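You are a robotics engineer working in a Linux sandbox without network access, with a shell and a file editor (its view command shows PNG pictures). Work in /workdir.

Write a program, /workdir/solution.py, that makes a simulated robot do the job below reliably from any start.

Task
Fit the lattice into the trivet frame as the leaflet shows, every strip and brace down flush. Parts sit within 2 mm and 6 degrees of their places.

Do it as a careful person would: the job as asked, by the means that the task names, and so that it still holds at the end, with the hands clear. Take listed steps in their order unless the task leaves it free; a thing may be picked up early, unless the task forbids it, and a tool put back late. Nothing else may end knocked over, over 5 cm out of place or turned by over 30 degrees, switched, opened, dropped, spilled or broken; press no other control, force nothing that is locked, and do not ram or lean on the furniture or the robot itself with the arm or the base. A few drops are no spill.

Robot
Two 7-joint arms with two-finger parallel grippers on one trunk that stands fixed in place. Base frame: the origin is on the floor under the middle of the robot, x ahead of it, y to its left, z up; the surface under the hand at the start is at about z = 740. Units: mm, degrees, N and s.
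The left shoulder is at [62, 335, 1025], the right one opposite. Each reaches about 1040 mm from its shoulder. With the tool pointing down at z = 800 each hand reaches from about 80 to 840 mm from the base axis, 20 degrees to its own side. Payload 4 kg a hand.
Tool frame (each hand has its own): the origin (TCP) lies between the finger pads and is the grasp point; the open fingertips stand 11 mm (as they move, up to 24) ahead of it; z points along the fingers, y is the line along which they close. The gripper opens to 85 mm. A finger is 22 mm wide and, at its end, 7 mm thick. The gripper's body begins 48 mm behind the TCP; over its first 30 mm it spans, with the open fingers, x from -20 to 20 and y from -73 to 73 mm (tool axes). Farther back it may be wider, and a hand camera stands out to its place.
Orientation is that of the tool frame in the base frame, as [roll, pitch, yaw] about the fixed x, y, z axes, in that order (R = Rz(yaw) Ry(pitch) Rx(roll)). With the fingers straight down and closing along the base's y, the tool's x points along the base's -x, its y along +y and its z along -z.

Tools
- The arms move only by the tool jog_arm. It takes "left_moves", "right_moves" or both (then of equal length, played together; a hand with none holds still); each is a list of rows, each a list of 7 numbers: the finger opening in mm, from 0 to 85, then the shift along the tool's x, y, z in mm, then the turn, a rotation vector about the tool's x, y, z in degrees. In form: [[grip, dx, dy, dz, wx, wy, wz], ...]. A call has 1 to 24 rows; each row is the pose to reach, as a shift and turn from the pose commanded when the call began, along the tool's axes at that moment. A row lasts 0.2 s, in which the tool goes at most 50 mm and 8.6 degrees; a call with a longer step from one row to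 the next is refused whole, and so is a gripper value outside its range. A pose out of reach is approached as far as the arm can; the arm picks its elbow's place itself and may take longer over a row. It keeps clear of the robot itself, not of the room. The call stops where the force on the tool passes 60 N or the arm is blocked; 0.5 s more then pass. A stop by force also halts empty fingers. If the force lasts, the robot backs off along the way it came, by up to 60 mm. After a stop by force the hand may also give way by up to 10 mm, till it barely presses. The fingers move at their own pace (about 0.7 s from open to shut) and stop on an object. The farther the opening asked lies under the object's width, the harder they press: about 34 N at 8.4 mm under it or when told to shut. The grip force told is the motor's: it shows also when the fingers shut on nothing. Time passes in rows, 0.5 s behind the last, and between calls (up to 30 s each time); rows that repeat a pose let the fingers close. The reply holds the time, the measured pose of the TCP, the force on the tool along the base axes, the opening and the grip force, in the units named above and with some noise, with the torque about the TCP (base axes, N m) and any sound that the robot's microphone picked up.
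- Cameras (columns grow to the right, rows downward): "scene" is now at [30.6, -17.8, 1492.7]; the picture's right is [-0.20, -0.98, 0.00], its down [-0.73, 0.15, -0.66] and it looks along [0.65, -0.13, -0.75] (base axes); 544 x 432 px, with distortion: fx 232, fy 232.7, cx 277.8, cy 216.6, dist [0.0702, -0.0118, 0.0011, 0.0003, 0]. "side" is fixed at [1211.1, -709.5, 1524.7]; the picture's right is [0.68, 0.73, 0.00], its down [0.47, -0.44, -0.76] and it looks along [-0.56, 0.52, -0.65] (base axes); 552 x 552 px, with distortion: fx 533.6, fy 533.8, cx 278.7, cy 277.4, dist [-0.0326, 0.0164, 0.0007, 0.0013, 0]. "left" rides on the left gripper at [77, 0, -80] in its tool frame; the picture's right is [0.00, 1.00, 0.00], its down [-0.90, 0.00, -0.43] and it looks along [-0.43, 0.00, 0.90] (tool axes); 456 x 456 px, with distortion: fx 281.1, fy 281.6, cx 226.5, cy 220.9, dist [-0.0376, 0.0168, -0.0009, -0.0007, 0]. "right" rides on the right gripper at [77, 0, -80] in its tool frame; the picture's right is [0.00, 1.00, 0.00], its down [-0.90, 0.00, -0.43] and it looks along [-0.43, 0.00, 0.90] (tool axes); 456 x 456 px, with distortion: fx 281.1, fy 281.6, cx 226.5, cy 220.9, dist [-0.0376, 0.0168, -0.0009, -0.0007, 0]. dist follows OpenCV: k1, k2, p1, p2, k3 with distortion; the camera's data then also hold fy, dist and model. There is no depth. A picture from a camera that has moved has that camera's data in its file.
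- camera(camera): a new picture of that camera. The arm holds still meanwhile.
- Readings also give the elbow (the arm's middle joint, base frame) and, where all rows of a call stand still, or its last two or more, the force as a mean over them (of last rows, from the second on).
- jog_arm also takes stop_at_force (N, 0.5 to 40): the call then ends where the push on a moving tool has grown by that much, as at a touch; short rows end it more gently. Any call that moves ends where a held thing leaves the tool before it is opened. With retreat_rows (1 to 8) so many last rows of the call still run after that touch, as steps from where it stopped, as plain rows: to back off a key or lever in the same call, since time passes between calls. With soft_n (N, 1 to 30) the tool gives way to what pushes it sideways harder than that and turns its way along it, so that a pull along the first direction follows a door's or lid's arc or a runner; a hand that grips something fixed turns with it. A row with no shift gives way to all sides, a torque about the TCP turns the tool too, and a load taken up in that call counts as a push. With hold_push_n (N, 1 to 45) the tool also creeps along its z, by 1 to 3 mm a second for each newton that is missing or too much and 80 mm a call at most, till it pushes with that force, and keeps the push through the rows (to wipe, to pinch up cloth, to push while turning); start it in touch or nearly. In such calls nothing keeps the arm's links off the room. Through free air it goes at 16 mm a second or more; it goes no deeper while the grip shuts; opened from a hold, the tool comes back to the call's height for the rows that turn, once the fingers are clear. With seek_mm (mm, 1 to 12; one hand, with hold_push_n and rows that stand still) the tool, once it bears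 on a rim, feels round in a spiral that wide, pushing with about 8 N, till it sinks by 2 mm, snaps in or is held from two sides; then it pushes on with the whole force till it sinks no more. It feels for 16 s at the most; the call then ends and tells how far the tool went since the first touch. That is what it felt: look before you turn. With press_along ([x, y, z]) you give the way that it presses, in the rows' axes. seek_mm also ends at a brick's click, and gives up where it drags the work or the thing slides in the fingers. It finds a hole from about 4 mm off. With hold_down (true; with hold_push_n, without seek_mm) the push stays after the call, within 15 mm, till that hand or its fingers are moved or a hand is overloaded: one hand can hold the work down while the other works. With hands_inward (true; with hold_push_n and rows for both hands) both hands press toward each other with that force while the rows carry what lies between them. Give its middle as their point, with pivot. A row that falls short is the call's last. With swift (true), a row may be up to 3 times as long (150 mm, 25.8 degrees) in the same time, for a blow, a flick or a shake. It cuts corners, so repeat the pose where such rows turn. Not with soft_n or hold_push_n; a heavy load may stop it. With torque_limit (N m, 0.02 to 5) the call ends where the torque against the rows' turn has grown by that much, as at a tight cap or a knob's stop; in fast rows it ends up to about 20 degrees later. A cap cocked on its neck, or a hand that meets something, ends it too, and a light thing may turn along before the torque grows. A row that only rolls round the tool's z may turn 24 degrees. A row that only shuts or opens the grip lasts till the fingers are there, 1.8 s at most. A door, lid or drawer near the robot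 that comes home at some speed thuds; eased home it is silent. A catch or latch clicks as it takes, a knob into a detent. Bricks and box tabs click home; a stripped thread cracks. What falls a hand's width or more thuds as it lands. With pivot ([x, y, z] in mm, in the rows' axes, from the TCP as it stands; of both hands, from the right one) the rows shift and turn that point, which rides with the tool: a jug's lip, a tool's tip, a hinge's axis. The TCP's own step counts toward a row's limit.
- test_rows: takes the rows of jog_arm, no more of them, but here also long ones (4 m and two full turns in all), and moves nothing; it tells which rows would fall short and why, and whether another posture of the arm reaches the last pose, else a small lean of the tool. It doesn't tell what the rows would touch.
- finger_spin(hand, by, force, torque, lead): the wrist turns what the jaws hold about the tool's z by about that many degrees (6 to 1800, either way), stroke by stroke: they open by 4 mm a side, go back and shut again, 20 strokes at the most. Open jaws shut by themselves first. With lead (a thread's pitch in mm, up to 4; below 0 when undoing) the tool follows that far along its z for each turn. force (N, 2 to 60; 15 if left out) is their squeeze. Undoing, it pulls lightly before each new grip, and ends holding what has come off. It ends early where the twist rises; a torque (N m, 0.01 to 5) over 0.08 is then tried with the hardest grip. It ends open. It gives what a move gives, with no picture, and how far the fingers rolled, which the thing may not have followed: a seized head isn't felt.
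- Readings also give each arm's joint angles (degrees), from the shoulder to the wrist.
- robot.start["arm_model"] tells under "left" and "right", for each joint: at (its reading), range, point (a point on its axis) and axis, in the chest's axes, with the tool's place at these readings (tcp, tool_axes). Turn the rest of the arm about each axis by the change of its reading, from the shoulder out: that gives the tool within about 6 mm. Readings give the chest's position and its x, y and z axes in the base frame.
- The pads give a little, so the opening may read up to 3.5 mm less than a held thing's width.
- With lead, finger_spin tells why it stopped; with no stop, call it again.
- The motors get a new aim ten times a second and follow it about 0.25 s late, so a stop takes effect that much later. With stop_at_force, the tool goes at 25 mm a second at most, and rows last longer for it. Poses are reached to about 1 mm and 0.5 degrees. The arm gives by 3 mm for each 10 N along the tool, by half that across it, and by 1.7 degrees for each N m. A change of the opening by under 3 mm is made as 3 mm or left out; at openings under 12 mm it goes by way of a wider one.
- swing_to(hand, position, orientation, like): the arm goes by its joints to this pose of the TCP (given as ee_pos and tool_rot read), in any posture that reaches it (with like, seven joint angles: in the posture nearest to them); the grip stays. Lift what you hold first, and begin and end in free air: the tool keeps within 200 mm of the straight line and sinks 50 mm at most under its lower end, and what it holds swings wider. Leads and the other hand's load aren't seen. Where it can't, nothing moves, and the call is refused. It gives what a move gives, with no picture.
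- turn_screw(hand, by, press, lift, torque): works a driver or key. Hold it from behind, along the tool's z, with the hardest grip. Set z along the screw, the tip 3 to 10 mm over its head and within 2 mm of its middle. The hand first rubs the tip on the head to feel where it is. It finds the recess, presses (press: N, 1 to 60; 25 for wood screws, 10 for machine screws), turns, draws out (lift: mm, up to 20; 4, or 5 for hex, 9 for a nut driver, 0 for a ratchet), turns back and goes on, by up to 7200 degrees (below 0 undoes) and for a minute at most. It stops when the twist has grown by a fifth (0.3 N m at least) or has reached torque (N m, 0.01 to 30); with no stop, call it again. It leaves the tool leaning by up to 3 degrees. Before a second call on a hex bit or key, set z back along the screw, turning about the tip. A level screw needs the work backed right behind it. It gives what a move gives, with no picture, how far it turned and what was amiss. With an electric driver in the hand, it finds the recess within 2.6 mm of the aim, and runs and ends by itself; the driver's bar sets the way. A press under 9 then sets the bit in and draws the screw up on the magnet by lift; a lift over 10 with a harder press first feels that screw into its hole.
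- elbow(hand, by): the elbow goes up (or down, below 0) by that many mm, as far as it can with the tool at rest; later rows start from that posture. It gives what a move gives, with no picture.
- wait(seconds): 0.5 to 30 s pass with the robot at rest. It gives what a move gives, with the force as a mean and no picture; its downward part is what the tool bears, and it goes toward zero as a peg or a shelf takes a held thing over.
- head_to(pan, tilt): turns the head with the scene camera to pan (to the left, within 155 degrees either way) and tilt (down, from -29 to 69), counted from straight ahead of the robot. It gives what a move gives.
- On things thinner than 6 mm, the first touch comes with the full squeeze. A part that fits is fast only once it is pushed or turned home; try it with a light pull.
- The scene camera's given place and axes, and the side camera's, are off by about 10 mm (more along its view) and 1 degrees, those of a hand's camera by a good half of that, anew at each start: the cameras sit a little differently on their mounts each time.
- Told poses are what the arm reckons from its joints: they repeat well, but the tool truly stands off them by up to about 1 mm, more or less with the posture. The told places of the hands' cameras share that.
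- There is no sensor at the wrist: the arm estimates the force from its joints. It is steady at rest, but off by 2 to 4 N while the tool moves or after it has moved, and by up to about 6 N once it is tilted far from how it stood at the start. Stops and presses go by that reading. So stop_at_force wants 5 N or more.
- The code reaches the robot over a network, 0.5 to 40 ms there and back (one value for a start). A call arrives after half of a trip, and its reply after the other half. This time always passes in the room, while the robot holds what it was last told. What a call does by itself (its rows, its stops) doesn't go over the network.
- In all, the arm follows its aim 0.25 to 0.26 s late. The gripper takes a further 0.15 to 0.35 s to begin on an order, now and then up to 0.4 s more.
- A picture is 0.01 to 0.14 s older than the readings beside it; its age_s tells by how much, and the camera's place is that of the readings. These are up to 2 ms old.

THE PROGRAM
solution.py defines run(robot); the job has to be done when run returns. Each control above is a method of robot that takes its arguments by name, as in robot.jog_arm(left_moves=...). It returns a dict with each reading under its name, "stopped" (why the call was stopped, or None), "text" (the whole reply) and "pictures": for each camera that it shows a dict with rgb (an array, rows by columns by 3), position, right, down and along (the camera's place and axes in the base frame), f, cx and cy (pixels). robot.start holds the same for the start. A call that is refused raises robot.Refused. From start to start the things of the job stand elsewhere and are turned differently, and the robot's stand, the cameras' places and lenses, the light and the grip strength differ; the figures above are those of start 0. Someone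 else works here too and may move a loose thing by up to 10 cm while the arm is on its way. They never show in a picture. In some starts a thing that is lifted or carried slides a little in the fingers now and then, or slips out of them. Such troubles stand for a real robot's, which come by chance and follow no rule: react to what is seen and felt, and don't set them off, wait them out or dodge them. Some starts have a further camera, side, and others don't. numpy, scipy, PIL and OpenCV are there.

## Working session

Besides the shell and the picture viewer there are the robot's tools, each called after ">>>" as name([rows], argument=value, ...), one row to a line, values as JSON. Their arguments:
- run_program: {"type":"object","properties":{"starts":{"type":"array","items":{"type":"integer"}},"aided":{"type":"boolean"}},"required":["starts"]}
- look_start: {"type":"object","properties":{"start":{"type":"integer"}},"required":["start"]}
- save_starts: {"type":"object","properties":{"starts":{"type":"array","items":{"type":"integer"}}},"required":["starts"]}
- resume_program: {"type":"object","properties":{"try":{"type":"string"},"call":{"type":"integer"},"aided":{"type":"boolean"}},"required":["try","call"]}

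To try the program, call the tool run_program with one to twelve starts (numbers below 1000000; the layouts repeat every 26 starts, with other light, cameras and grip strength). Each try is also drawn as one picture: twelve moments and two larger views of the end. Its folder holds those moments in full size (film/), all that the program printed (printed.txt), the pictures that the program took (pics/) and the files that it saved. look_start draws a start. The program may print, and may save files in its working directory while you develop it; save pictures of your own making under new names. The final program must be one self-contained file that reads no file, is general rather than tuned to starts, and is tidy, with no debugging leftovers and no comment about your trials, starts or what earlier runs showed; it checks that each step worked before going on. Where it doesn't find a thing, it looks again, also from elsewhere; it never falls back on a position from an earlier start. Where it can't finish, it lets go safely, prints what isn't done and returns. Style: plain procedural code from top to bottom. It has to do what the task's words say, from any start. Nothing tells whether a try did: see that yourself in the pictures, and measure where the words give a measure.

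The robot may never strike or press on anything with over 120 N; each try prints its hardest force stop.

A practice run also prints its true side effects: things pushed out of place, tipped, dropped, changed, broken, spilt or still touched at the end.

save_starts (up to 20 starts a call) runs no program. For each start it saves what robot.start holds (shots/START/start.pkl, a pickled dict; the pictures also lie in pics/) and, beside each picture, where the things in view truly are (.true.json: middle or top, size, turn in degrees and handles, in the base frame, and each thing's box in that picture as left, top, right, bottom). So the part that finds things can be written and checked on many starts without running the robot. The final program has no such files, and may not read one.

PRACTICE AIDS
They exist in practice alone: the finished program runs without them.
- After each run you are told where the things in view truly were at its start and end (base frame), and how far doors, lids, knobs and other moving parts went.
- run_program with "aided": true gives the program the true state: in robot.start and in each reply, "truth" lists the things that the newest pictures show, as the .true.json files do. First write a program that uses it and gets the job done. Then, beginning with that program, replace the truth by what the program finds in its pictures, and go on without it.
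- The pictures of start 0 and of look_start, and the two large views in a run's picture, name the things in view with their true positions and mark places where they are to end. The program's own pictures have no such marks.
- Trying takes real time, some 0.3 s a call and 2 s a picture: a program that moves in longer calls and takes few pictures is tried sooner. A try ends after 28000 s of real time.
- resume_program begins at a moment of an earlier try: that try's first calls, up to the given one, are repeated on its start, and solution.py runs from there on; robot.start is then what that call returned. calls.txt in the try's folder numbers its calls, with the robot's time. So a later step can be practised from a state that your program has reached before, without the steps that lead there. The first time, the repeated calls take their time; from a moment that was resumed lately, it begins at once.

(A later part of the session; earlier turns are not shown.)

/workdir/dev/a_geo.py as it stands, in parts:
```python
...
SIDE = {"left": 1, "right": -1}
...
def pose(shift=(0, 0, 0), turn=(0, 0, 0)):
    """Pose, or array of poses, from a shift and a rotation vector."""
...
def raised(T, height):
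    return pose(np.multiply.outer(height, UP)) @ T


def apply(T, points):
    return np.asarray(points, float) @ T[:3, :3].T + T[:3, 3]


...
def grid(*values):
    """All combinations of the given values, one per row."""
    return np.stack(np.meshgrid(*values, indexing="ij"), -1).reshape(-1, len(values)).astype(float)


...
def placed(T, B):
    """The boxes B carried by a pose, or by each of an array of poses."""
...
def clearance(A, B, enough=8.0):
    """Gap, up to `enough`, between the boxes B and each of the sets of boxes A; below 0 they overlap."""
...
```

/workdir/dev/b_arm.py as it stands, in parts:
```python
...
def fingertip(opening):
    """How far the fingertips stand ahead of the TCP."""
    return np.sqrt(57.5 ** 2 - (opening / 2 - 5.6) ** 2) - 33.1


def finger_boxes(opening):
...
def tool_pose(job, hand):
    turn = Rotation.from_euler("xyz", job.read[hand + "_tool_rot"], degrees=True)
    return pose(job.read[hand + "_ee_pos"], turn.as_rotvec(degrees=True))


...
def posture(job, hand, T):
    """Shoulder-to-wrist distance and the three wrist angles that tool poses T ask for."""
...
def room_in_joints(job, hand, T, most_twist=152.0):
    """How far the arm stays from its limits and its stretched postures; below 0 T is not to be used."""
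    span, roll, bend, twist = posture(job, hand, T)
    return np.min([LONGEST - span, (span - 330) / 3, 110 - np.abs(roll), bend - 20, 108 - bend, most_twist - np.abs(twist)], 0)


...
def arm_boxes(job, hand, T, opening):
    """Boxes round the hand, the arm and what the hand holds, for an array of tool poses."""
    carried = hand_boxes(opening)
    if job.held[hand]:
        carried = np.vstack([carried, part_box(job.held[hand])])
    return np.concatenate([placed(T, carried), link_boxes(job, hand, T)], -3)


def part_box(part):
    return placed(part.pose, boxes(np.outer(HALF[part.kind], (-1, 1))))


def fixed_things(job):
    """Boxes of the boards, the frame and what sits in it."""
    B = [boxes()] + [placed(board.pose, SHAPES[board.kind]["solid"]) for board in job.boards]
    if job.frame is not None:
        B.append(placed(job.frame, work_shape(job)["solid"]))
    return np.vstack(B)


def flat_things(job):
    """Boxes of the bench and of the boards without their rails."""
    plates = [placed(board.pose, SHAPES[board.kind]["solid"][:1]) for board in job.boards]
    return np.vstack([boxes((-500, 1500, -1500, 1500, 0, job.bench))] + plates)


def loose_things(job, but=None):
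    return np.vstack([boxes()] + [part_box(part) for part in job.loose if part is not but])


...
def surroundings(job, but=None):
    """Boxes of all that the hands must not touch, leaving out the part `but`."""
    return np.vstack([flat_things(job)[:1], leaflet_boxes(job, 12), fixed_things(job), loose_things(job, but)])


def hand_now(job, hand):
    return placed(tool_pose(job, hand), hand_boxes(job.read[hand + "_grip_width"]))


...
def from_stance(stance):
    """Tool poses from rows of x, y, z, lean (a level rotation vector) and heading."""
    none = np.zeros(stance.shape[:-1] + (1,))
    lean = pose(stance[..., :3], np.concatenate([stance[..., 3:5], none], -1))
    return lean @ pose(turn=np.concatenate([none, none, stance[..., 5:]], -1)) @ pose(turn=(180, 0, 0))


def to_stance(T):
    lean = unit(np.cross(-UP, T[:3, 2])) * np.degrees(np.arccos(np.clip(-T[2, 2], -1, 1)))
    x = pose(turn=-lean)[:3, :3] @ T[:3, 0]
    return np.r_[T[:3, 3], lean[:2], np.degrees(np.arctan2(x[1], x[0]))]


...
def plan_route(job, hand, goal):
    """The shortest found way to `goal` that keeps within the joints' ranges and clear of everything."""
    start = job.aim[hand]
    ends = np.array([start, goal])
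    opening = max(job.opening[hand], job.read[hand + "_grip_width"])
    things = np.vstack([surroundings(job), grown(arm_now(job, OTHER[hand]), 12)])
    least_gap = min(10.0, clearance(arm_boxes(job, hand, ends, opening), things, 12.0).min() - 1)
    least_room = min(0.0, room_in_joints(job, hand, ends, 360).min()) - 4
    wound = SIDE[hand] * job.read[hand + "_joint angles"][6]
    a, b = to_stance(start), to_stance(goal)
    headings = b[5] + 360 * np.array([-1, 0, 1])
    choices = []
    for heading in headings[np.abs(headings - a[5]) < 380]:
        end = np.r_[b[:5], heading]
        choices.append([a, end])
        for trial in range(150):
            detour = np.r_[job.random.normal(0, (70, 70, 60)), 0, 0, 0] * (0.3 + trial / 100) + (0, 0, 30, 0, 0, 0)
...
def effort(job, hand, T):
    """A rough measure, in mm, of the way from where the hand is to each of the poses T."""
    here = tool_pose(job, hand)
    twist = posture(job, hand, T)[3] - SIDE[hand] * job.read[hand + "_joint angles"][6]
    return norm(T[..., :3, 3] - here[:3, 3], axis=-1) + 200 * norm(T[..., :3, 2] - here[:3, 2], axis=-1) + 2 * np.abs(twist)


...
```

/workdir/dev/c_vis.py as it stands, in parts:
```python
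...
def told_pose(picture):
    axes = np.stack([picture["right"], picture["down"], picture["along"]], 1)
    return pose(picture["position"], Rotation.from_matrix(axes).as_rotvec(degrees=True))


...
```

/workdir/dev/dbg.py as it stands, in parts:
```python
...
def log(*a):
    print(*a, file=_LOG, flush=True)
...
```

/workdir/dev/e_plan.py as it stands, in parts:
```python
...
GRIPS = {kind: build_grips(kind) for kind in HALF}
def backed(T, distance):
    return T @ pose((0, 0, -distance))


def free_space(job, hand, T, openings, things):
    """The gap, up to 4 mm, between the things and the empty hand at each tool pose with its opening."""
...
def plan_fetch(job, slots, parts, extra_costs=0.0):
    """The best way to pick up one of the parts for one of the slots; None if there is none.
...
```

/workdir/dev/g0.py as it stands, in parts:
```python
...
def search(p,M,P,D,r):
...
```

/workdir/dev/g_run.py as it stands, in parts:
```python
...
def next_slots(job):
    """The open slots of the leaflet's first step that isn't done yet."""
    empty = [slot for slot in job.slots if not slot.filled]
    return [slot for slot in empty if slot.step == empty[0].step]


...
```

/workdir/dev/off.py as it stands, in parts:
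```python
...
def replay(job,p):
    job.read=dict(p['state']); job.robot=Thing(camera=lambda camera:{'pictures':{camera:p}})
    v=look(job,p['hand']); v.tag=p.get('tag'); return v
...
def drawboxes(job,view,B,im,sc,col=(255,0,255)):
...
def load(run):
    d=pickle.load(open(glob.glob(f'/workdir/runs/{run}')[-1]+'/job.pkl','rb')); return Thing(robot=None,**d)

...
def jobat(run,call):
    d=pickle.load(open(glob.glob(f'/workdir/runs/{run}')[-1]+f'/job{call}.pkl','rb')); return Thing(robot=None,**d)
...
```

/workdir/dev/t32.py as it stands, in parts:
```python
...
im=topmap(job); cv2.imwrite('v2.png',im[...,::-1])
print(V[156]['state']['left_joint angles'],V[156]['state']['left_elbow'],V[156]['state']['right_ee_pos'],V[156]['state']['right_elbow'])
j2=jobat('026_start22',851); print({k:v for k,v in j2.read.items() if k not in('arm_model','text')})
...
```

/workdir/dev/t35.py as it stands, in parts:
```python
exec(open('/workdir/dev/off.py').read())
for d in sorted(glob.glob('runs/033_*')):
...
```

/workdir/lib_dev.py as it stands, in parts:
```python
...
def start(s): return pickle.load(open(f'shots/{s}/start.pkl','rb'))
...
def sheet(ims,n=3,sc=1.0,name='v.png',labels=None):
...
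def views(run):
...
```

```bash
cd /workdir && cat > dev/t40.py <<'E'
import glob,re,collections
c=collections.Counter()
for d in sorted(glob.glob('/workdir/runs/0[23]*/log.txt')):
    if int(d.split('/')[-2][:3])<26: continue
    L=open(d).read().split('-- call')
    for blk in L:
        m=re.search(r'INSERT (\w+) (\w+) (.*)',blk)
        if not m: continue
        h=re.findall(r'held \[(.*?)\]',blk)
        if not h: continue
        w=',' in h[-1]; ok='TROUBLE' not in blk
        c[m[1]!='brace',w,ok]+=1
        if not w and int(d.split('/')[-2][:3])>=34: print(d.split('/')[-2],blk.split()[0],m[0],ok, re.findall(r'seated \[.*?\]',blk))
for k in sorted(c): print('strip' if k[0] else 'brace','watch' if k[1] else 'alone','ok' if k[2] else 'trouble',c[k])
E
python3 dev/t40.py; for r in 037_start2617 037_start2607 037_start2610 037_start2606; do echo $r; grep -B5 "TROUBLE the fingers missed" runs/$r/log.txt | grep -E "PICK|floor|closed|last look" | cut -c1-200; done
```

```text
034_start12 350 INSERT cross right [0. 0.] True ['seated [88, 89]']
034_start12 405 INSERT cross right [-46.   0.] True ['seated [93, 94]']
034_start12 579 INSERT brace right [-69. -23.] True ['seated [121, 122]']
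034_start12 777 INSERT brace left [-23. -69.] True ['seated [156, 157]']
034_start12 824 INSERT brace left [23. 69.] True ['seated [161, 162]']
034_start12 912 INSERT brace left [69. 23.] False []
034_start18 172 INSERT bearer right [0. 0.] True ['seated [60, 61]']
034_start18 318 INSERT bearer right [ 0. 46.] True ['seated [81, 82]']
034_start18 527 INSERT brace left [-69. -23.] True ['seated [109, 110]']
034_start18 705 INSERT brace right [-23. -69.] True ['seated [157, 158]']
034_start18 970 INSERT brace right [23. 69.] False []
034_start18 1017 INSERT brace left [ 69. -23.] True ['seated [215, 216]']
034_start18 1112 INSERT brace right [23. 69.] True ['seated [231, 232]']
034_start18 1313 INSERT brace left [ 23. -69.] True ['seated [264, 265]']
034_start19 615 INSERT brace left [-69.  23.] True ['seated [134, 135]']
034_start19 751 INSERT brace right [-23.  69.] True ['seated [160, 161]']
034_start19 951 INSERT brace right [ 69. -23.] True ['seated [190, 191]']
034_start19 1068 INSERT brace right [ 23. -69.] True ['seated [208, 209]']
034_start31 163 INSERT bearer right [0. 0.] True ['seated [60, 61]']
034_start31 291 INSERT bearer right [ 0. 46.] True ['seated [79, 80]']
034_start31 498 INSERT brace left [-69.  23.] True ['seated [105, 106]']
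034_start31 768 INSERT brace left [-23.  69.] True ['seated [156, 157]']
034_start31 1009 INSERT brace left [ 69. -23.] True ['seated [202, 203]']
034_start31 1133 INSERT brace left [ 23. -69.] False []
034_start31 1180 INSERT brace left [ 23. -69.] True ['seated [231, 232]']
034_start8 396 INSERT cross right [-46.   0.] True ['seated [95, 96]']
034_start8 712 INSERT brace right [-69.  23.] True ['seated [148, 149]']
034_start8 756 INSERT brace left [-23.  69.] True ['seated [153, 154]']
034_start8 886 INSERT brace left [ 23. -69.] True ['seated [174, 175]']
034_start8 971 INSERT brace left [23. 69.] True ['seated [188, 189]']
037_start2603 155 INSERT bearer right [0. 0.] True ['seated [60, 61]']
037_start2603 246 INSERT bearer right [ 0. 46.] True ['seated [72, 73]']
037_start2603 445 INSERT brace left [-23.  69.] True ['seated [98, 99]']
037_start2603 485 INSERT brace left [-69.  23.] True ['seated [103, 104]']
037_start2603 610 INSERT brace left [ 69. -23.] True ['seated [122, 123]']
037_start2606 459 INSERT cross left [46.  0.] False []
037_start2606 499 INSERT cross left [46.  0.] False []
037_start2606 540 INSERT cross left [46.  0.] False []
037_start2606 612 INSERT cross left [46.  0.] True ['seated [126, 127]']
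037_start2606 683 INSERT brace left [-69. -23.] True ['seated [138, 139]']
037_start2606 724 INSERT brace left [-23. -69.] True ['seated [143, 144]']
037_start2606 819 INSERT brace left [-23.  69.] False []
037_start2606 829 INSERT brace left [-23.  69.] True ['seated [158, 159]']
037_start2606 893 INSERT brace right [ 69. -23.] True ['seated [165, 166]']
037_start2606 998 INSERT brace right [ 23. -69.] True ['seated [186, 187]']
037_start2606 1083 INSERT brace right [23. 69.] True ['seated [199, 200]']
037_start2606 1199 INSERT brace left [69. 23.] True ['seated [219, 220]']
037_start2607 461 INSERT brace left [-69. -23.] True ['seated [104, 105]']
037_start2607 506 INSERT brace left [-23. -69.] True ['seated [109, 110]']
037_start2607 549 INSERT brace left [-69.  23.] True ['seated [114, 115]']
037_start2607 667 INSERT brace left [ 69. -23.] True ['seated [135, 136]']
037_start2607 710 INSERT brace left [ 23. -69.] True ['seated [140, 141]']
037_start2607 753 INSERT brace left [69. 23.] True ['seated [145, 146]']
037_start2607 904 INSERT brace right [23. 69.] True ['seated [172, 173]']
037_start2610 330 INSERT cross right [0. 0.] True ['seated [81, 82]']
037_start2610 393 INSERT cross right [-46.   0.] True ['seated [86, 87]']
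037_start2610 494 INSERT brace left [-69. -23.] True ['seated [98, 99]']
037_start2610 547 INSERT brace left [-23. -69.] True ['seated [103, 104]']
037_start2610 632 INSERT brace left [-23.  69.] True ['seated [115, 116]']
037_start2610 674 INSERT brace left [ 23. -69.] True ['seated [120, 121]']
037_start2610 721 INSERT brace left [23. 69.] True ['seated [125, 126]']
037_start2610 895 INSERT brace left [69. 23.] True ['seated [154, 155]']
037_start2614 255 INSERT cross left [0. 0.] True ['seated [80, 81]']
037_start2614 481 INSERT brace right [-69.  23.] True ['seated [113, 114]']
037_start2614 520 INSERT brace right [-23.  69.] True ['seated [118, 119]']
037_start2614 597 INSERT brace right [ 23. -69.] True ['seated [130, 131]']
037_start2617 175 INSERT bearer right [0. 0.] True ['seated [60, 61]']
037_start2617 225 INSERT bearer right [  0. -46.] True ['seated [65, 66]']
037_start2617 303 INSERT bearer right [ 0. 46.] True ['seated [77, 78]']
037_start2617 642 INSERT brace left [-23.  69.] True ['seated [132, 133]']
037_start2617 710 INSERT brace left [-69.  23.] True ['seated [144, 145]']
brace alone trouble 8
brace alone ok 120
brace watch ok 104
strip alone trouble 3
strip alone ok 38
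strip watch trouble 2
strip watch ok 130
037_start2617
PICK cross [ 491.16 -295.82  742.15] right 15.3 18.0 [ -62.     21.7     0.      0.    127.28 -127.28] 12.0
  last look 93 0.84 237 [ 0.26  0.08 -0.44 -0.   -0.03  0.08]
  floor 1.0 4.461838585964415 F=[-3.1, -1.0, 7.3] w=29.5 ff=0.0
  closed 16.5 18.0 F=[-3.0, -0.1, 9.3] w=16.5 ff=4.6
PICK cross [ 492.03 -295.45  742.15] right 18.0 18.0 [ -62.     24.3     0.      0.    127.28 -127.28] 12.0
  last look 100 0.8 237 [ 0.43  0.1  -0.51  0.   -0.14  0.21]
  closed 14.5 18.0 F=[-1.5, -0.6, 0.8] w=14.5 ff=0.1
PICK cross [ 491.24 -295.48  742.15] right 21.3 18.0 [ -62.     21.7     0.      0.    127.28 -127.28] 12.0
  last look 107 0.86 237 [ 0.22  0.17 -0.37  0.01 -0.12  0.27]
  floor 1.0 4.483562567922604 F=[-3.8, 1.4, 10.4] w=30.0 ff=0.1
  closed 15.5 18.0 F=[-2.7, -0.8, 3.0] w=15.5 ff=0.1
037_start2607
  last look 147 0.95 116 [-0.25  0.03  0.21  0.    0.06 -0.  ]
  floor 1.0 4.456556812112808 F=[-3.8, 0.7, 7.7] w=24.8 ff=0.1
  closed 14.8 18.0 F=[-2.0, 0.6, 6.3] w=14.8 ff=0.0
PICK brace [533.   326.73 742.41] left 35.3 18.0 [ -26.     23.8     0.      0.    127.28 -127.28] 7.0
  last look 154 0.84 110 [-0.03  0.04  0.03 -0.01 -0.21  0.03]
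  closed 15.5 18.0 F=[-1.0, 1.5, 4.8] w=15.5 ff=1.4
037_start2610
PICK brace [785.58 275.71 742.68] left 37.7 18.0 [  26.     23.71   -2.12   -0.    121.61 -132.71] 12.0
  last look 127 0.95 114 [ 0.26 -0.01 -0.02  0.01 -0.   -0.02]
  closed 15.6 18.0 F=[-0.8, 0.3, -0.2] w=15.6 ff=0.0
037_start2606
PICK brace [716.9  317.76 755.7 ] left 34.7 18.0 [ -21.86   24.05    2.12  -15.38  125.23 -114.76] 12.0
  last look 167 0.97 110 [ 0.46 -0.   -0.19 -0.02 -0.93 -0.05]
  floor -1.0 1.0526632772274525 F=[1.5, -0.6, 3.3] w=30.0 ff=0.0
  closed 15.2 18.0 F=[0.5, -2.4, 3.3] w=15.2 ff=0.6
PICK brace [713.5  317.72 756.62] left 30.1 18.0 [  26.88   23.08    0.    -14.71 -119.84  119.84] 12.0
  last look 174 0.8 134 [0.11 0.01 0.28 0.   0.02 0.01]
  closed 14.4 18.0 F=[0.4, 0.2, 0.5] w=14.4 ff=0.0
```

```bash
cd /workdir && export OMP_NUM_THREADS=1 && cat > dev/t41.py <<'E'
exec(open('/workdir/dev/off.py').read())
import re
ims=[];lab=[]
for run,call,n in (('037_start2617',435,93),('037_start2617',468,100),('037_start2607',791,147),('037_start2610',756,127),('037_start2606',925,167),('037_start2606',954,174)):
    job=jobat(run,call); 
    slots=next_slots(job); parts=[p for p in job.loose if p.kind==slots[0].kind]
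    plan=plan_fetch(job,slots,parts); g=GRIPS[plan.part.kind]; T=plan.part.pose@plan.pose; w=g.width[plan.grip]
    things=surroundings(job,plan.part)
    print(run,call,plan.part.pose[:3,3],plan.cost,'spare',plan.spare,'part gap',clearance(part_box(plan.part)[None],things[1:],30.0),
      'gaps',[ (b,e,round(float(free_space(job,plan.hand,backed(T,b)[None],w+e,things[1:])[0]),1)) for b,e in ((0,0),(0,plan.spare),(2.5,plan.spare))],'tip over bench',apply(T,(0,0,fingertip(w)))[2]-job.bench, T[:3,2], job.bench)
    v=replay(job,lib_dev.views(run)[n])
    im=cv2.resize(v.picture['rgb'],None,fx=2,fy=2,interpolation=cv2.INTER_CUBIC)
    drawboxes(job,v,placed(T,finger_boxes(w+plan.spare)[[1,4]]),im,2); drawboxes(job,v,flat_things(job)[1:],im,2,(255,0,0))
    ims.append(im[200:720,200:720]); lab.append(f'{run[-4:]} {n}')
sheet(ims,3,1,labels=lab)
E
python3 dev/t41.py
```

```text
037_start2617 435 [ 491.16 -295.82  742.15] 15.310160427810143 spare 12.0 part gap [-11.07] gaps [(0, 0, 4.0), (0, np.float64(12.0), 2.7), (2.5, np.float64(12.0), 2.7)] tip over bench 0.40053452941356227 [ 0.  0. -1.] 739.1464514005514
037_start2617 468 [ 492.03 -295.45  742.15] 18.043712206410913 spare 12.0 part gap [-10.36] gaps [(0, 0, 4.0), (0, np.float64(12.0), 1.7), (2.5, np.float64(12.0), 1.7)] tip over bench 2.999875058175462 [ 0.  0. -1.] 739.1464514005514
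037_start2607 791 [533.29 326.44 742.41] 32.81931863321229 spare 7.0 part gap [12.48] gaps [(0, 0, 4.0), (0, np.float64(7.0), 1.8), (2.5, np.float64(7.0), 1.8)] tip over bench 0.3998025401645009 [ 0. -0. -1.] 739.912240986176
037_start2610 756 [785.58 275.71 742.68] 37.65766366614544 spare 12.0 part gap [-0.44] gaps [(0, 0, 4.0), (0, np.float64(12.0), 4.0), (2.5, np.float64(12.0), 4.0)] tip over bench 1.999765176723713 [ 0.08 -0.04 -1.  ] 740.1792043281266
037_start2606 925 [716.9  317.76 755.7 ] 34.72621722746991 spare 12.0 part gap [-1.53] gaps [(0, 0, -0.6), (0, np.float64(12.0), -1.2), (2.5, np.float64(12.0), 1.1)] tip over bench 16.691768218887205 [-0.03  0.33 -0.94] 739.2416622459516
037_start2606 954 [713.5  317.72 756.62] 30.08528622073161 spare 12.0 part gap [0.52] gaps [(0, 0, 0.8), (0, np.float64(12.0), 1.4), (2.5, np.float64(12.0), 3.9)] tip over bench 18.727587007130296 [ 0.12 -0.09 -0.99] 739.2416622459516
```

View /workdir/v.png

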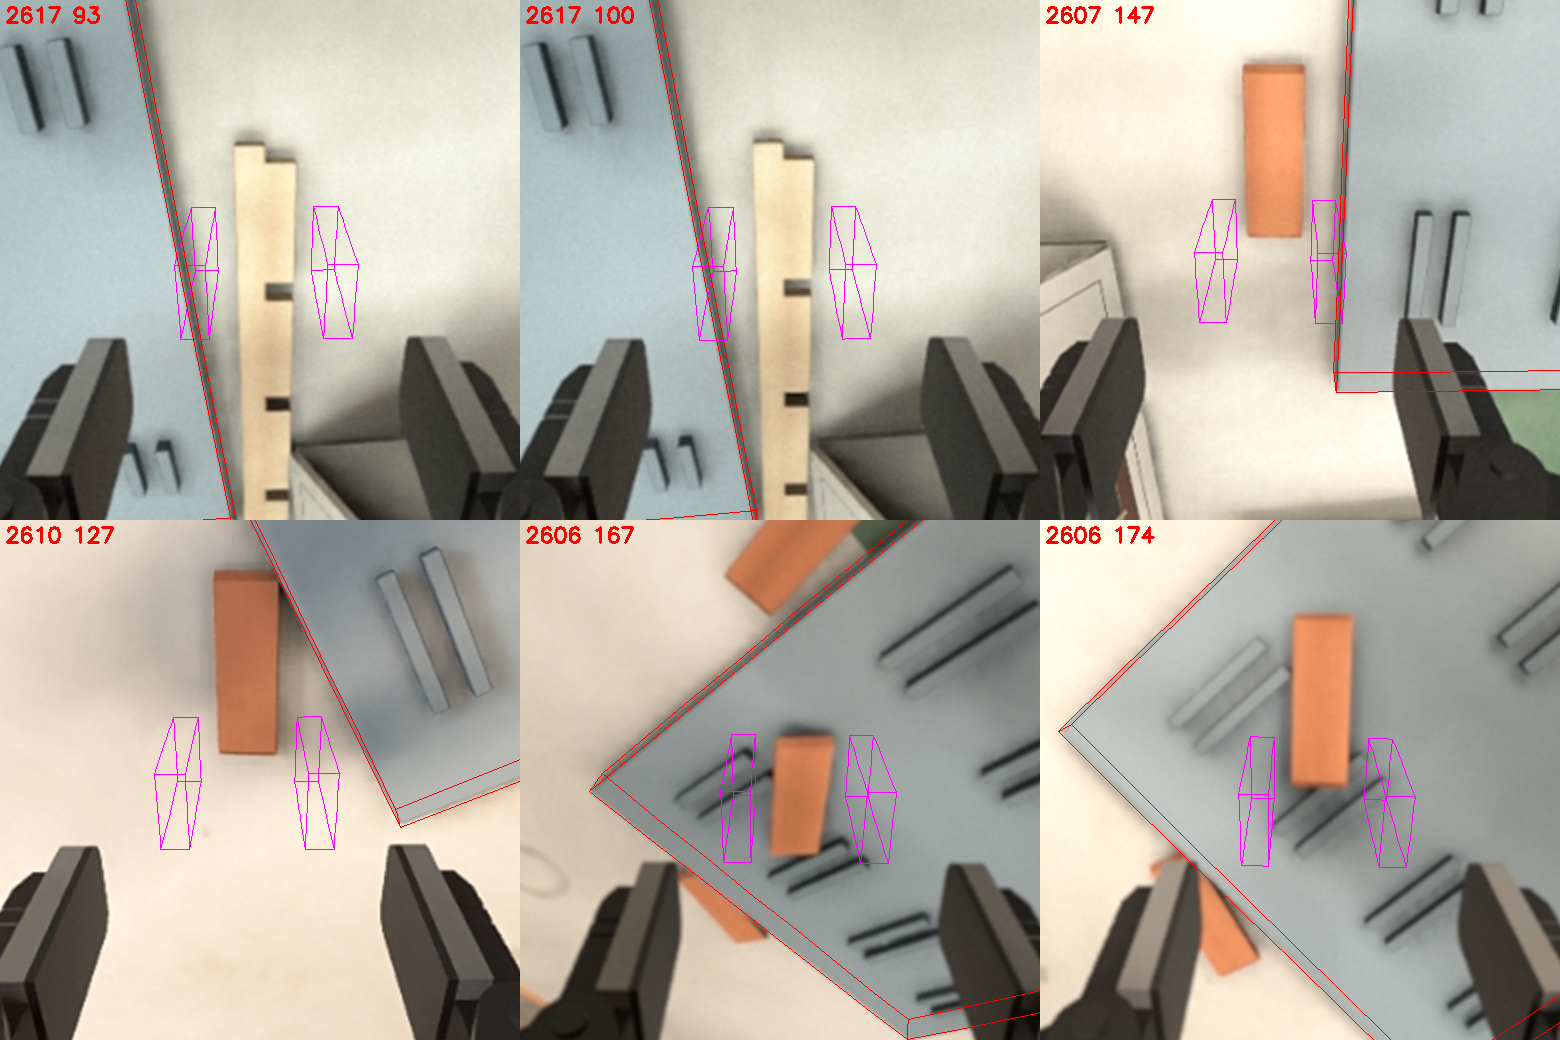

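```bash
cd /workdir && export OMP_NUM_THREADS=1 && cat > dev/t42.py <<'E'
exec(open('/workdir/dev/off.py').read())
import re
rows=[]
for d in sorted(glob.glob('/workdir/runs/0[123]*/log.txt')):
    run=d.split('/')[-2]
    if int(run[:3])<18: continue
    blks=open(d).read().split('-- call')
    for k,blk in enumerate(blks):
        m=re.search(r'PICK (\w+) \[(.*?)\] (\w+) (\S+) (\S+) \[(.*?)\] (\S+)',blk)
        if not m or 'closed' not in blk or float(m[5])<10: continue
        try: job=jobat(run,blk.split()[0])
        except Exception as e: continue
        at=np.array(m[2].split(),float); part=min(job.loose,key=lambda p:norm(p.pose[:3,3]-at))
        g=np.array(m[6].split(),float); G=pose(g[:3],g[3:]); T=part.pose@G; w=float(m[5]); sp=float(m[7])
        tipT=apply(G,(0,0,fingertip(w)))
        gap=clearance(placed(raised(T,2.5)[None],finger_boxes(w+sp)),np.vstack([fixed_things(job),loose_things(job,part)]),12.0)[0]
        fl=re.search(r'floor (\S+) (\S+)',blk); cl=re.search(r'closed (\S+)',blk)
        out='MISS' if 'missed' in blk else 'slip' if 'slipped' in blk else 'slip2' if k+1<len(blks) and 'slipped' in blks[k+1] else 'ok'
        rows.append((part.pose[2,3]>748,gap,f"{run[:3]}/{run[9:]:>4} {m[1]:6} w{w:.0f} sp{sp:.0f} z{part.pose[2,3]:.0f} x{abs(tipT[0]):.0f} gap{gap:5.1f} floor {float(fl[2]) if fl else 99:4.1f} {cl[1]} {out}"))
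import collections
print(collections.Counter((r[0],r[1]>6,r[2].split()[-1]) for r in rows))
for r in sorted(rows):
    if (not r[0] and r[1]<7) or not r[2].endswith('ok') or ' x26' in r[2] or ' x21' in r[2]: print(r[2])
E
python3 dev/t42.py
```

```text
Counter({(np.False_, np.True_, 'ok'): 73, (np.True_, np.False_, 'ok'): 68, (np.False_, np.True_, 'MISS'): 32, (np.False_, np.False_, 'ok'): 28, (np.False_, np.False_, 'MISS'): 19, (np.True_, np.True_, 'ok'): 5, (np.False_, np.True_, 'slip'): 4, (np.False_, np.True_, 'slip2'): 4, (np.True_, np.False_, 'MISS'): 3, (np.False_, np.False_, 'slip2'): 2, (np.False_, np.False_, 'slip'): 1, (np.True_, np.False_, 'slip2'): 1, (np.True_, np.False_, 'slip'): 1})
019/   0 brace  w56 sp12 z743 x0 gap  1.1 floor 99.0 0.0 MISS
022/  15 brace  w18 sp7 z743 x16 gap  1.1 floor  3.9 14.9 MISS
019/   0 brace  w56 sp12 z743 x0 gap  1.3 floor 99.0 0.0 MISS
019/   5 brace  w18 sp12 z742 x8 gap  1.6 floor 99.0 18.0 ok
026/  77 brace  w18 sp12 z742 x16 gap  1.6 floor  0.5 18.2 ok
021/  25 brace  w18 sp12 z743 x16 gap  1.6 floor 99.0 18.0 slip2
019/   0 brace  w18 sp12 z743 x0 gap  1.7 floor 99.0 18.0 ok
037/2617 cross  w18 sp12 z742 x62 gap  1.7 floor 99.0 14.5 MISS
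021/   7 brace  w18 sp7 z742 x0 gap  1.8 floor 99.0 0.0 MISS
037/2607 brace  w18 sp7 z742 x26 gap  1.8 floor  4.5 14.8 MISS
021/  17 cross  w18 sp12 z743 x62 gap  1.9 floor 99.0 0.0 MISS
021/   7 cross  w18 sp12 z742 x62 gap  2.0 floor 99.0 0.0 MISS
037/2607 cross  w18 sp12 z743 x62 gap  2.2 floor  4.2 18.1 ok
037/2607 brace  w18 sp7 z742 x26 gap  2.2 floor 99.0 15.5 MISS
034/  19 brace  w18 sp7 z742 x21 gap  2.2 floor 99.0 17.9 ok
026/  19 brace  w18 sp7 z742 x21 gap  2.2 floor -0.4 17.9 ok
037/2617 cross  w18 sp12 z742 x62 gap  2.4 floor  4.5 15.5 MISS
034/  31 brace  w18 sp12 z743 x26 gap  2.4 floor -1.4 18.0 ok
029/  45 brace  w18 sp7 z742 x21 gap  2.5 floor  0.2 17.9 ok
019/   1 brace  w56 sp12 z742 x0 gap  2.5 floor 99.0 0.0 MISS
019/   3 brace  w56 sp12 z742 x0 gap  2.6 floor 99.0 55.6 ok
019/   1 brace  w56 sp12 z742 x0 gap  2.7 floor 99.0 0.0 MISS
037/2617 cross  w18 sp12 z742 x62 gap  2.7 floor  4.5 16.5 MISS
022/   2 brace  w18 sp7 z743 x21 gap  2.9 floor -0.1 18.1 ok
019/   3 brace  w56 sp12 z742 x0 gap  2.9 floor 99.0 55.6 ok
019/   0 brace  w56 sp12 z743 x0 gap  2.9 floor 99.0 55.6 ok
024/  24 brace  w56 sp12 z742 x0 gap  3.2 floor -2.8 54.4 MISS
029/  28 brace  w18 sp7 z743 x21 gap  3.2 floor  0.7 17.9 ok
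033/  28 brace  w18 sp7 z743 x21 gap  3.3 floor  0.2 17.9 ok
019/   4 brace  w56 sp12 z742 x0 gap  3.6 floor 99.0 55.7 slip2
024/  24 brace  w56 sp12 z742 x0 gap  3.6 floor -2.7 53.6 MISS
019/   1 brace  w56 sp12 z742 x0 gap  3.6 floor 99.0 0.0 MISS
022/  25 brace  w18 sp7 z743 x16 gap  3.6 floor 99.0 18.0 ok
037/2614 brace  w18 sp12 z742 x16 gap  3.7 floor -1.1 18.0 ok
021/  18 brace  w18 sp12 z742 x8 gap  3.7 floor 99.0 18.0 ok
018/  21 brace  w56 sp12 z743 x0 gap  3.8 floor 99.0 55.7 slip
019/   1 brace  w56 sp12 z742 x0 gap  4.0 floor 99.0 0.0 MISS
022/  14 brace  w18 sp12 z742 x16 gap  4.1 floor -1.0 18.0 ok
019/   0 brace  w18 sp12 z741 x8 gap  4.1 floor 99.0 18.0 ok
018/  21 brace  w56 sp12 z743 x0 gap  4.1 floor 99.0 55.7 ok
024/  24 brace  w56 sp12 z742 x0 gap  4.6 floor -3.0 53.2 MISS
026/  23 brace  w18 sp12 z743 x16 gap  4.7 floor -0.9 17.9 ok
022/  10 brace  w18 sp12 z742 x21 gap  4.9 floor -0.7 17.9 ok
034/  18 brace  w18 sp12 z742 x16 gap  5.0 floor -0.6 18.0 ok
021/  18 brace  w18 sp12 z742 x16 gap  5.1 floor 99.0 18.0 ok
019/   1 brace  w56 sp12 z742 x0 gap  5.4 floor 99.0 0.0 MISS
021/   9 brace  w18 sp12 z742 x0 gap  5.4 floor 99.0 17.9 ok
021/  11 brace  w18 sp12 z742 x16 gap  5.6 floor 99.0 18.0 ok
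037/2603 brace  w56 sp12 z743 x0 gap  6.0 floor 99.0 55.6 ok
029/  31 brace  w18 sp12 z743 x16 gap  6.0 floor  1.2 18.0 ok
033/   3 brace  w56 sp12 z742 x0 gap  6.1 floor 99.0 55.6 ok
019/   1 brace  w56 sp12 z742 x0 gap  6.7 floor 99.0 0.0 MISS
019/   1 brace  w56 sp12 z742 x0 gap  6.7 floor 99.0 0.0 MISS
019/   1 brace  w56 sp12 z742 x0 gap  7.0 floor 99.0 0.0 MISS
037/2610 brace  w18 sp12 z743 x26 gap  7.2 floor 99.0 15.6 MISS
019/   1 brace  w56 sp12 z742 x0 gap  7.3 floor 99.0 0.0 MISS
019/   1 brace  w56 sp12 z742 x0 gap  7.6 floor 99.0 0.0 MISS
019/   5 brace  w56 sp12 z742 x0 gap  7.7 floor 99.0 4.7 MISS
037/2610 brace  w18 sp12 z743 x26 gap  8.3 floor -1.7 18.0 ok
021/   6 brace  w18 sp12 z742 x16 gap  8.3 floor 99.0 18.0 slip2
019/   1 brace  w56 sp12 z742 x0 gap  8.6 floor 99.0 0.0 MISS
037/2606 brace  w18 sp12 z742 x26 gap  9.0 floor -0.9 18.0 ok
034/  18 brace  w18 sp12 z742 x21 gap  9.1 floor -0.5 18.0 ok
021/   6 brace  w18 sp12 z742 x16 gap  9.3 floor 99.0 18.0 slip
021/  18 brace  w18 sp12 z742 x21 gap  9.4 floor 99.0 18.0 ok
019/   1 brace  w56 sp12 z742 x0 gap  9.6 floor 99.0 20.8 MISS
019/   0 cross  w18 sp12 z744 x62 gap  9.6 floor 99.0 18.0 slip
019/   0 brace  w56 sp12 z743 x0 gap 12.0 floor 99.0 55.6 slip
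019/   0 brace  w56 sp12 z743 x0 gap 12.0 floor 99.0 55.6 slip2
019/   1 brace  w56 sp12 z742 x0 gap 12.0 floor 99.0 0.0 MISS
019/   1 brace  w56 sp12 z742 x0 gap 12.0 floor 99.0 0.0 MISS
019/   1 brace  w56 sp12 z742 x0 gap 12.0 floor 99.0 0.0 MISS
019/   1 brace  w56 sp12 z742 x0 gap 12.0 floor 99.0 0.0 MISS
019/   1 brace  w56 sp12 z742 x0 gap 12.0 floor 99.0 0.0 MISS
021/  14 brace  w18 sp12 z742 x16 gap 12.0 floor 99.0 0.0 MISS
021/  14 brace  w18 sp12 z742 x16 gap 12.0 floor 99.0 0.0 MISS
021/  14 brace  w18 sp12 z742 x16 gap 12.0 floor 99.0 0.0 MISS
021/  14 brace  w18 sp12 z742 x16 gap 12.0 floor 99.0 0.0 MISS
021/  14 brace  w18 sp12 z742 x16 gap 12.0 floor 99.0 0.0 MISS
021/  14 brace  w18 sp12 z742 x16 gap 12.0 floor 99.0 0.0 MISS
021/  14 brace  w18 sp12 z742 x16 gap 12.0 floor 99.0 0.0 MISS
021/  14 brace  w18 sp12 z742 x16 gap 12.0 floor 99.0 18.0 slip2
021/  14 brace  w18 sp12 z742 x21 gap 12.0 floor 99.0 0.0 MISS
021/  14 brace  w18 sp12 z742 x21 gap 12.0 floor 99.0 0.0 MISS
021/  14 brace  w18 sp12 z742 x21 gap 12.0 floor 99.0 0.0 MISS
021/  14 brace  w18 sp12 z742 x21 gap 12.0 floor 99.0 0.0 MISS
021/  14 brace  w18 sp12 z742 x21 gap 12.0 floor 99.0 18.0 ok
021/  17 brace  w18 sp12 z743 x21 gap 12.0 floor 99.0 18.0 ok
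021/  17 brace  w18 sp12 z743 x21 gap 12.0 floor 99.0 18.0 ok
021/  18 brace  w18 sp12 z742 x21 gap 12.0 floor 99.0 18.0 ok
021/  25 brace  w18 sp12 z742 x16 gap 12.0 floor 99.0 0.0 MISS
021/  25 brace  w18 sp12 z743 x16 gap 12.0 floor 99.0 0.0 MISS
021/  25 brace  w18 sp12 z743 x16 gap 12.0 floor 99.0 0.0 MISS
021/  25 brace  w18 sp12 z743 x16 gap 12.0 floor 99.0 0.0 MISS
021/  25 brace  w18 sp12 z743 x16 gap 12.0 floor 99.0 0.0 MISS
021/  25 brace  w18 sp12 z743 x16 gap 12.0 floor 99.0 0.0 MISS
021/  25 brace  w18 sp12 z743 x21 gap 12.0 floor 99.0 18.0 ok
022/  12 brace  w18 sp12 z742 x21 gap 12.0 floor -1.3 17.9 ok
022/  14 brace  w18 sp12 z742 x21 gap 12.0 floor -0.5 18.0 ok
024/  24 brace  w18 sp12 z742 x21 gap 12.0 floor -1.0 18.0 ok
024/  24 brace  w56 sp12 z742 x0 gap 12.0 floor -1.3 53.6 MISS
026/  16 brace  w18 sp12 z743 x21 gap 12.0 floor -1.3 18.0 ok
026/  22 brace  w18 sp12 z742 x21 gap 12.0 floor -0.8 18.0 ok
026/  76 brace  w18 sp12 z743 x21 gap 12.0 floor -1.2 18.2 ok
033/   3 brace  w18 sp12 z742 x16 gap 12.0 floor  0.2 18.0 slip
033/   3 brace  w18 sp12 z742 x21 gap 12.0 floor -1.0 18.0 ok
034/  12 brace  w18 sp12 z743 x21 gap 12.0 floor -1.5 17.9 ok
034/  12 brace  w18 sp12 z743 x26 gap 12.0 floor -1.2 17.9 ok
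037/2606 brace  w18 sp12 z742 x26 gap 12.0 floor -0.9 18.0 slip2
037/2607 brace  w18 sp12 z742 x26 gap 12.0 floor -1.0 18.1 ok
021/  25 bearer w18 sp7 z758 x0 gap  1.1 floor 99.0 0.0 MISS
037/2606 brace  w18 sp12 z756 x16 gap  1.3 floor  1.1 15.2 MISS
037/2603 brace  w18 sp12 z750 x21 gap  1.3 floor 99.0 18.5 ok
034/  18 brace  w18 sp12 z765 x26 gap  1.9 floor 99.0 18.0 ok
034/  12 brace  w18 sp12 z764 x26 gap  1.9 floor 99.0 17.9 ok
034/  31 brace  w18 sp12 z764 x21 gap  2.1 floor 99.0 18.0 ok
034/  31 brace  w18 sp12 z765 x26 gap  2.2 floor 99.0 18.0 ok
021/  17 brace  w18 sp12 z748 x21 gap  2.2 floor 99.0 18.0 ok
034/  12 brace  w18 sp12 z765 x21 gap  2.4 floor 99.0 17.9 ok
034/   8 brace  w18 sp12 z764 x26 gap  3.1 floor 99.0 18.1 ok
034/  19 brace  w18 sp12 z767 x26 gap  3.3 floor 99.0 17.9 ok
034/   8 brace  w18 sp12 z763 x26 gap  3.4 floor 99.0 18.1 ok
034/  19 brace  w18 sp12 z766 x26 gap  3.4 floor 99.0 17.9 ok
037/2606 brace  w18 sp12 z758 x26 gap  3.5 floor 99.0 18.0 ok
034/  19 brace  w18 sp12 z770 x21 gap  3.6 floor -1.6 17.9 ok
034/  18 brace  w18 sp12 z770 x21 gap  3.6 floor -1.9 18.0 ok
037/2606 cross  w18 sp12 z753 x23 gap  3.6 floor -0.4 18.0 slip
034/  18 brace  w18 sp12 z765 x21 gap  3.7 floor -0.9 18.0 ok
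037/2606 brace  w18 sp12 z757 x21 gap  3.9 floor 99.0 14.4 MISS
034/  18 brace  w18 sp12 z763 x26 gap  3.9 floor 99.0 18.0 ok
034/   8 brace  w18 sp12 z764 x26 gap  4.0 floor 99.0 18.1 ok
034/  31 brace  w18 sp12 z763 x26 gap  4.4 floor 99.0 18.0 ok
034/  12 brace  w18 sp12 z765 x26 gap  4.6 floor 99.0 17.9 ok
021/   9 brace  w18 sp12 z750 x16 gap  5.2 floor 99.0 17.9 slip2
022/  24 brace  w18 sp12 z749 x21 gap  5.3 floor -3.4 18.0 ok
026/  76 brace  w18 sp12 z749 x21 gap  5.3 floor -1.5 18.2 ok
034/  12 brace  w18 sp12 z764 x26 gap  5.8 floor 99.0 17.9 ok
037/2617 brace  w18 sp12 z748 x21 gap 12.0 floor  0.7 18.0 ok
```

View /workdir/runs/036_start2610/film.png

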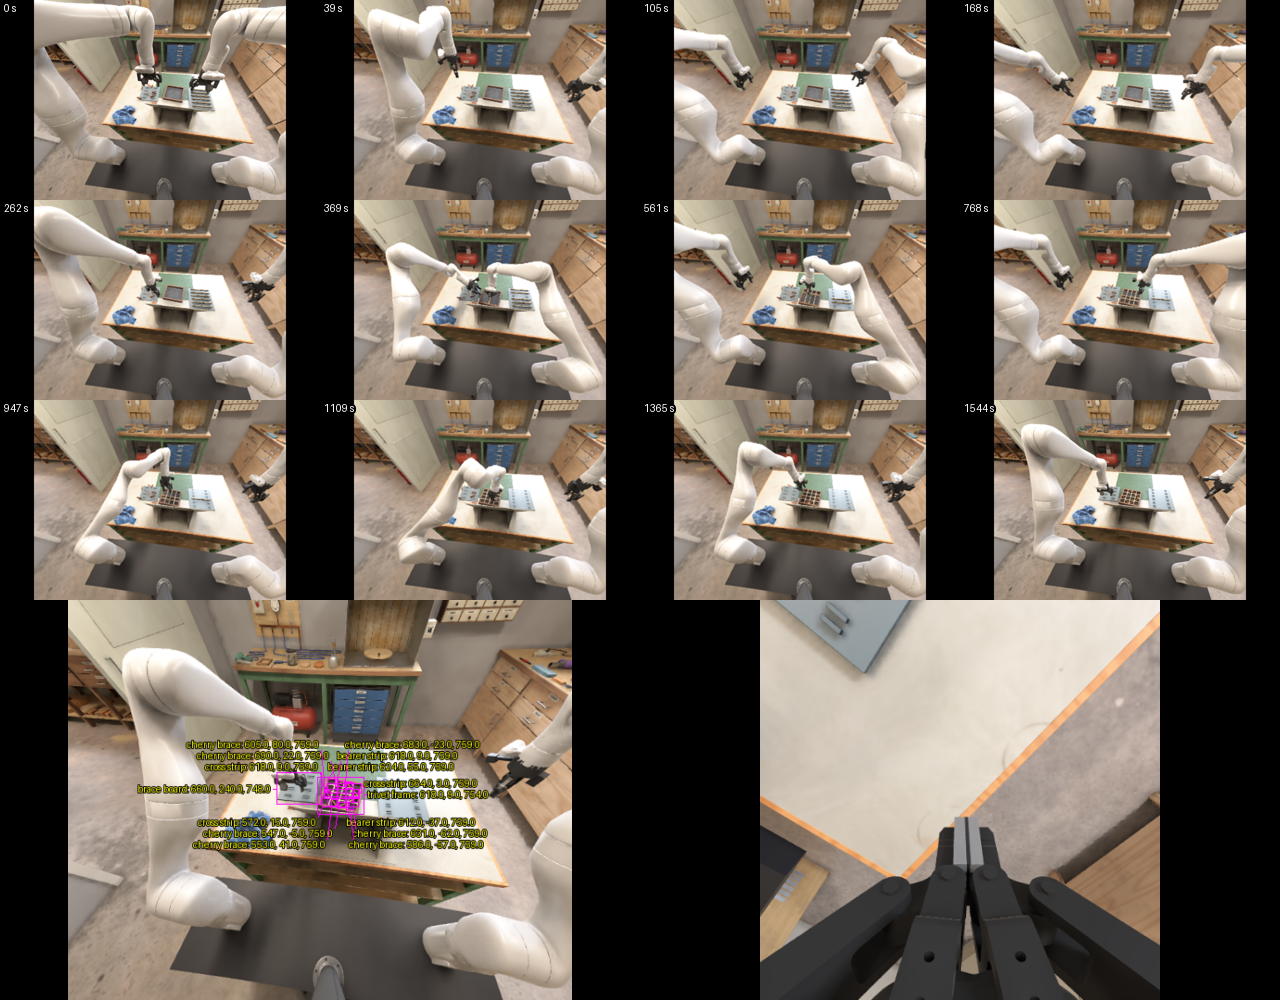

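```bash
cd /workdir && cat runs/036_start2610/printed.txt | uniq -c; tail -32 runs/036_start2610/calls.txt | tr '\n' ';'; echo; ls runs/036_start2610/pics | grep png | sort -n | tail -8; for f in $(ls runs/036_start2610/pics | grep json | sort -n | tail -3); do cat runs/036_start2610/pics/$f | cut -c1-170; echo; done; grep -A6 NUDGE runs/037_start2610/log.txt | cut -c1-200; cat runs/036_start2607/printed.txt
```

```text
      1 Trouble: the frame is no longer where it was.
      1 Trouble: a cross is not down in its slot.
      1 Trouble: no clear way to the side for the left hand.
     11 Trouble: the frame was not found.
      1 Trouble: no clear way to the side for the left hand.
      1 Not done: still to fit are 1 x brace.
1061 1499.0 s camera;1062 1500.5 s jog_arm;1063 1502.2 s jog_arm;1064 1503.2 s jog_arm;1065 1504.1 s jog_arm;1066 1505.0 s jog_arm;1067 1505.9 s jog_arm;1068 1507.6 s jog_arm;1069 1508.5 s jog_arm;1070 1509.4 s jog_arm;1071 1510.3 s jog_arm;1072 1512.4 s jog_arm;1073 1516.2 s jog_arm;1074 1517.8 s jog_arm;1075 1519.5 s jog_arm;1076 1521.3 s jog_arm;1077 1523.0 s jog_arm;1078 1524.7 s jog_arm;1079 1526.6 s jog_arm;1080 1528.3 s jog_arm;1081 1531.0 s jog_arm;1082 1531.1 s camera;1083 1532.5 s jog_arm;1084 1532.5 s camera;1085 1534.2 s jog_arm;1086 1534.2 s camera;1087 1535.6 s jog_arm;1088 1535.6 s camera;1089 1537.9 s jog_arm;1090 1539.2 s jog_arm;1091 1539.2 s camera;1092 1544.0 s jog_arm;
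1116_right.png
1117_left.png
1121_right.png
1143_left.png
1145_left.png
1147_left.png
1149_left.png
1152_left.png
{"position": [516.0, 118.0, 981.1], "right": [-0.7098, 0.7044, -0.0023], "down": [0.6822, 0.6882, 0.247], "along": [0.1755, 0.1738, -0.969], "f": 281.1, "cx": 226.5, "cy"

{"position": [589.8, 160.2, 980.4], "right": [-0.7082, 0.706, -0.001], "down": [0.6843, 0.6869, 0.2448], "along": [0.1735, 0.1727, -0.9696], "f": 281.1, "cx": 226.5, "cy"

{"position": [480.2, 245.4, 889.8], "right": [-0.002, 1.0, -0.0028], "down": [0.9022, 0.003, 0.4312], "along": [0.4312, -0.0016, -0.9022], "f": 281.1, "cx": 226.5, "cy": 

NUDGE brace [537.6  170.88 742.68] right [-2.98 31.7   0.  ] [-51.28 101.43   0.  ] [541.54 156.97 770.6    7.73  -2.07  75.  ]
  last look 143 0.93 134 [ 0.44 -0.04 -0.49 -0.    0.08  0.04]
  bearing -0.66014096610661 F=[-0.4, -0.1, 5.0] w=0.0 ff=16.4
  drawn -1.5601409661065873 F=[-1.1, -0.4, 5.3] w=0.0 ff=20.7 [ 0.13  0.02 -1.44 -0.13 -0.3   0.2 ]
-- call 852 t 1195.9 cpu 104 MB 250
  cand 0.94 [505.  242.5] 90 13 brace 0.93 506 [503.35 244.77 742.59] True
inspect brace [503.34 244.84 742.68] 88.1 [ 0.  1. -0.] 0.94 148
Trouble: a part slipped out of the right hand.
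Trouble: a part slipped out of the left hand.
Trouble: the fingers missed a brace.
Trouble: the fingers missed a brace.
Trouble: no clear way for the right hand.
Done: all strips and braces sit flush in the frame.
```

```bash
cd /workdir && export OMP_NUM_THREADS=1 && cat > dev/t43.py <<'E'
exec(open('/workdir/dev/off.py').read())
import json
job=jobat('037_start2610',852)
p=json.load(open('runs/036_start2610/pics/1152_left.json'))
T=told_pose(p)@inv(job.eye['left']); h='left'
def put(job,h,T):
    job.aim[h]=T; job.read[h+'_ee_pos']=T[:3,3]; job.read[h+'_tool_rot']=Rotation.from_matrix(T[:3,:3]).as_euler('xyz',degrees=True)
    job.read[h+'_joint angles']=list(job.read[h+'_joint angles'][:6])+[SIDE[h]*float(posture(job,h,T)[3])]; job.opening[h]=85.; job.read[h+'_grip_width']=85.
put(job,h,T)
print(to_stance(T),posture(job,h,T),room_in_joints(job,h,T),clearance(arm_boxes(job,h,T[None],85.),surroundings(job),50.), job.read['right_ee_pos'])
G=from_stance(grid([520], [SIDE[h] * 540], [960], [0], [0], np.arange(-180, 180, 20)))
G=G[room_in_joints(job,h,G,110)>0]
for goal in G[np.argsort(effort(job,h,G))[:6:2]]:
    t=time.time(); r=plan_route(job,h,goal); print(to_stance(goal),posture(job,h,goal)[3],None if r is None else len(r),time.time()-t)
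E
python3 dev/t43.py; sed -n '1088,1095p' runs/036_start2610/calls.txt; ls runs/036_start2610/pics | grep -c png; grep -c camera runs/036_start2610/calls.txt
```

```text
[ 557.71  244.25  809.31   -0.16   -0.08 -179.9 ] (np.float64(513.1273300871453), np.float64(26.20042604413664), np.float64(49.16523803665184), np.float64(148.61369657972216)) 3.386303420277841 [35.52] [488.3, 251.1, 834.5]
[ 520.  540.  960.    0.    0. -100.] 108.94374493110429 12 0.014311075210571289
[520. 540. 960.  -0.   0. -60.] 68.94374493110428 18 0.019040346145629883
[520. 540. 960.  -0.   0. -20.] 28.943744931104288 24 0.03600001335144043
1088 1535.6 s camera
1089 1537.9 s jog_arm
1090 1539.2 s jog_arm
1091 1539.2 s camera
1092 1544.0 s jog_arm
210
206
```

```bash
cd /workdir && cat > solution.py <<'E'
def run(robot):
    for k, v in robot.start.items():
        if k not in ("pictures", "text", "arm_model"):
            print(k, v)
    r = robot.wait(seconds=0.5)
    print(r["text"])
E
```

```text
(no output)
```

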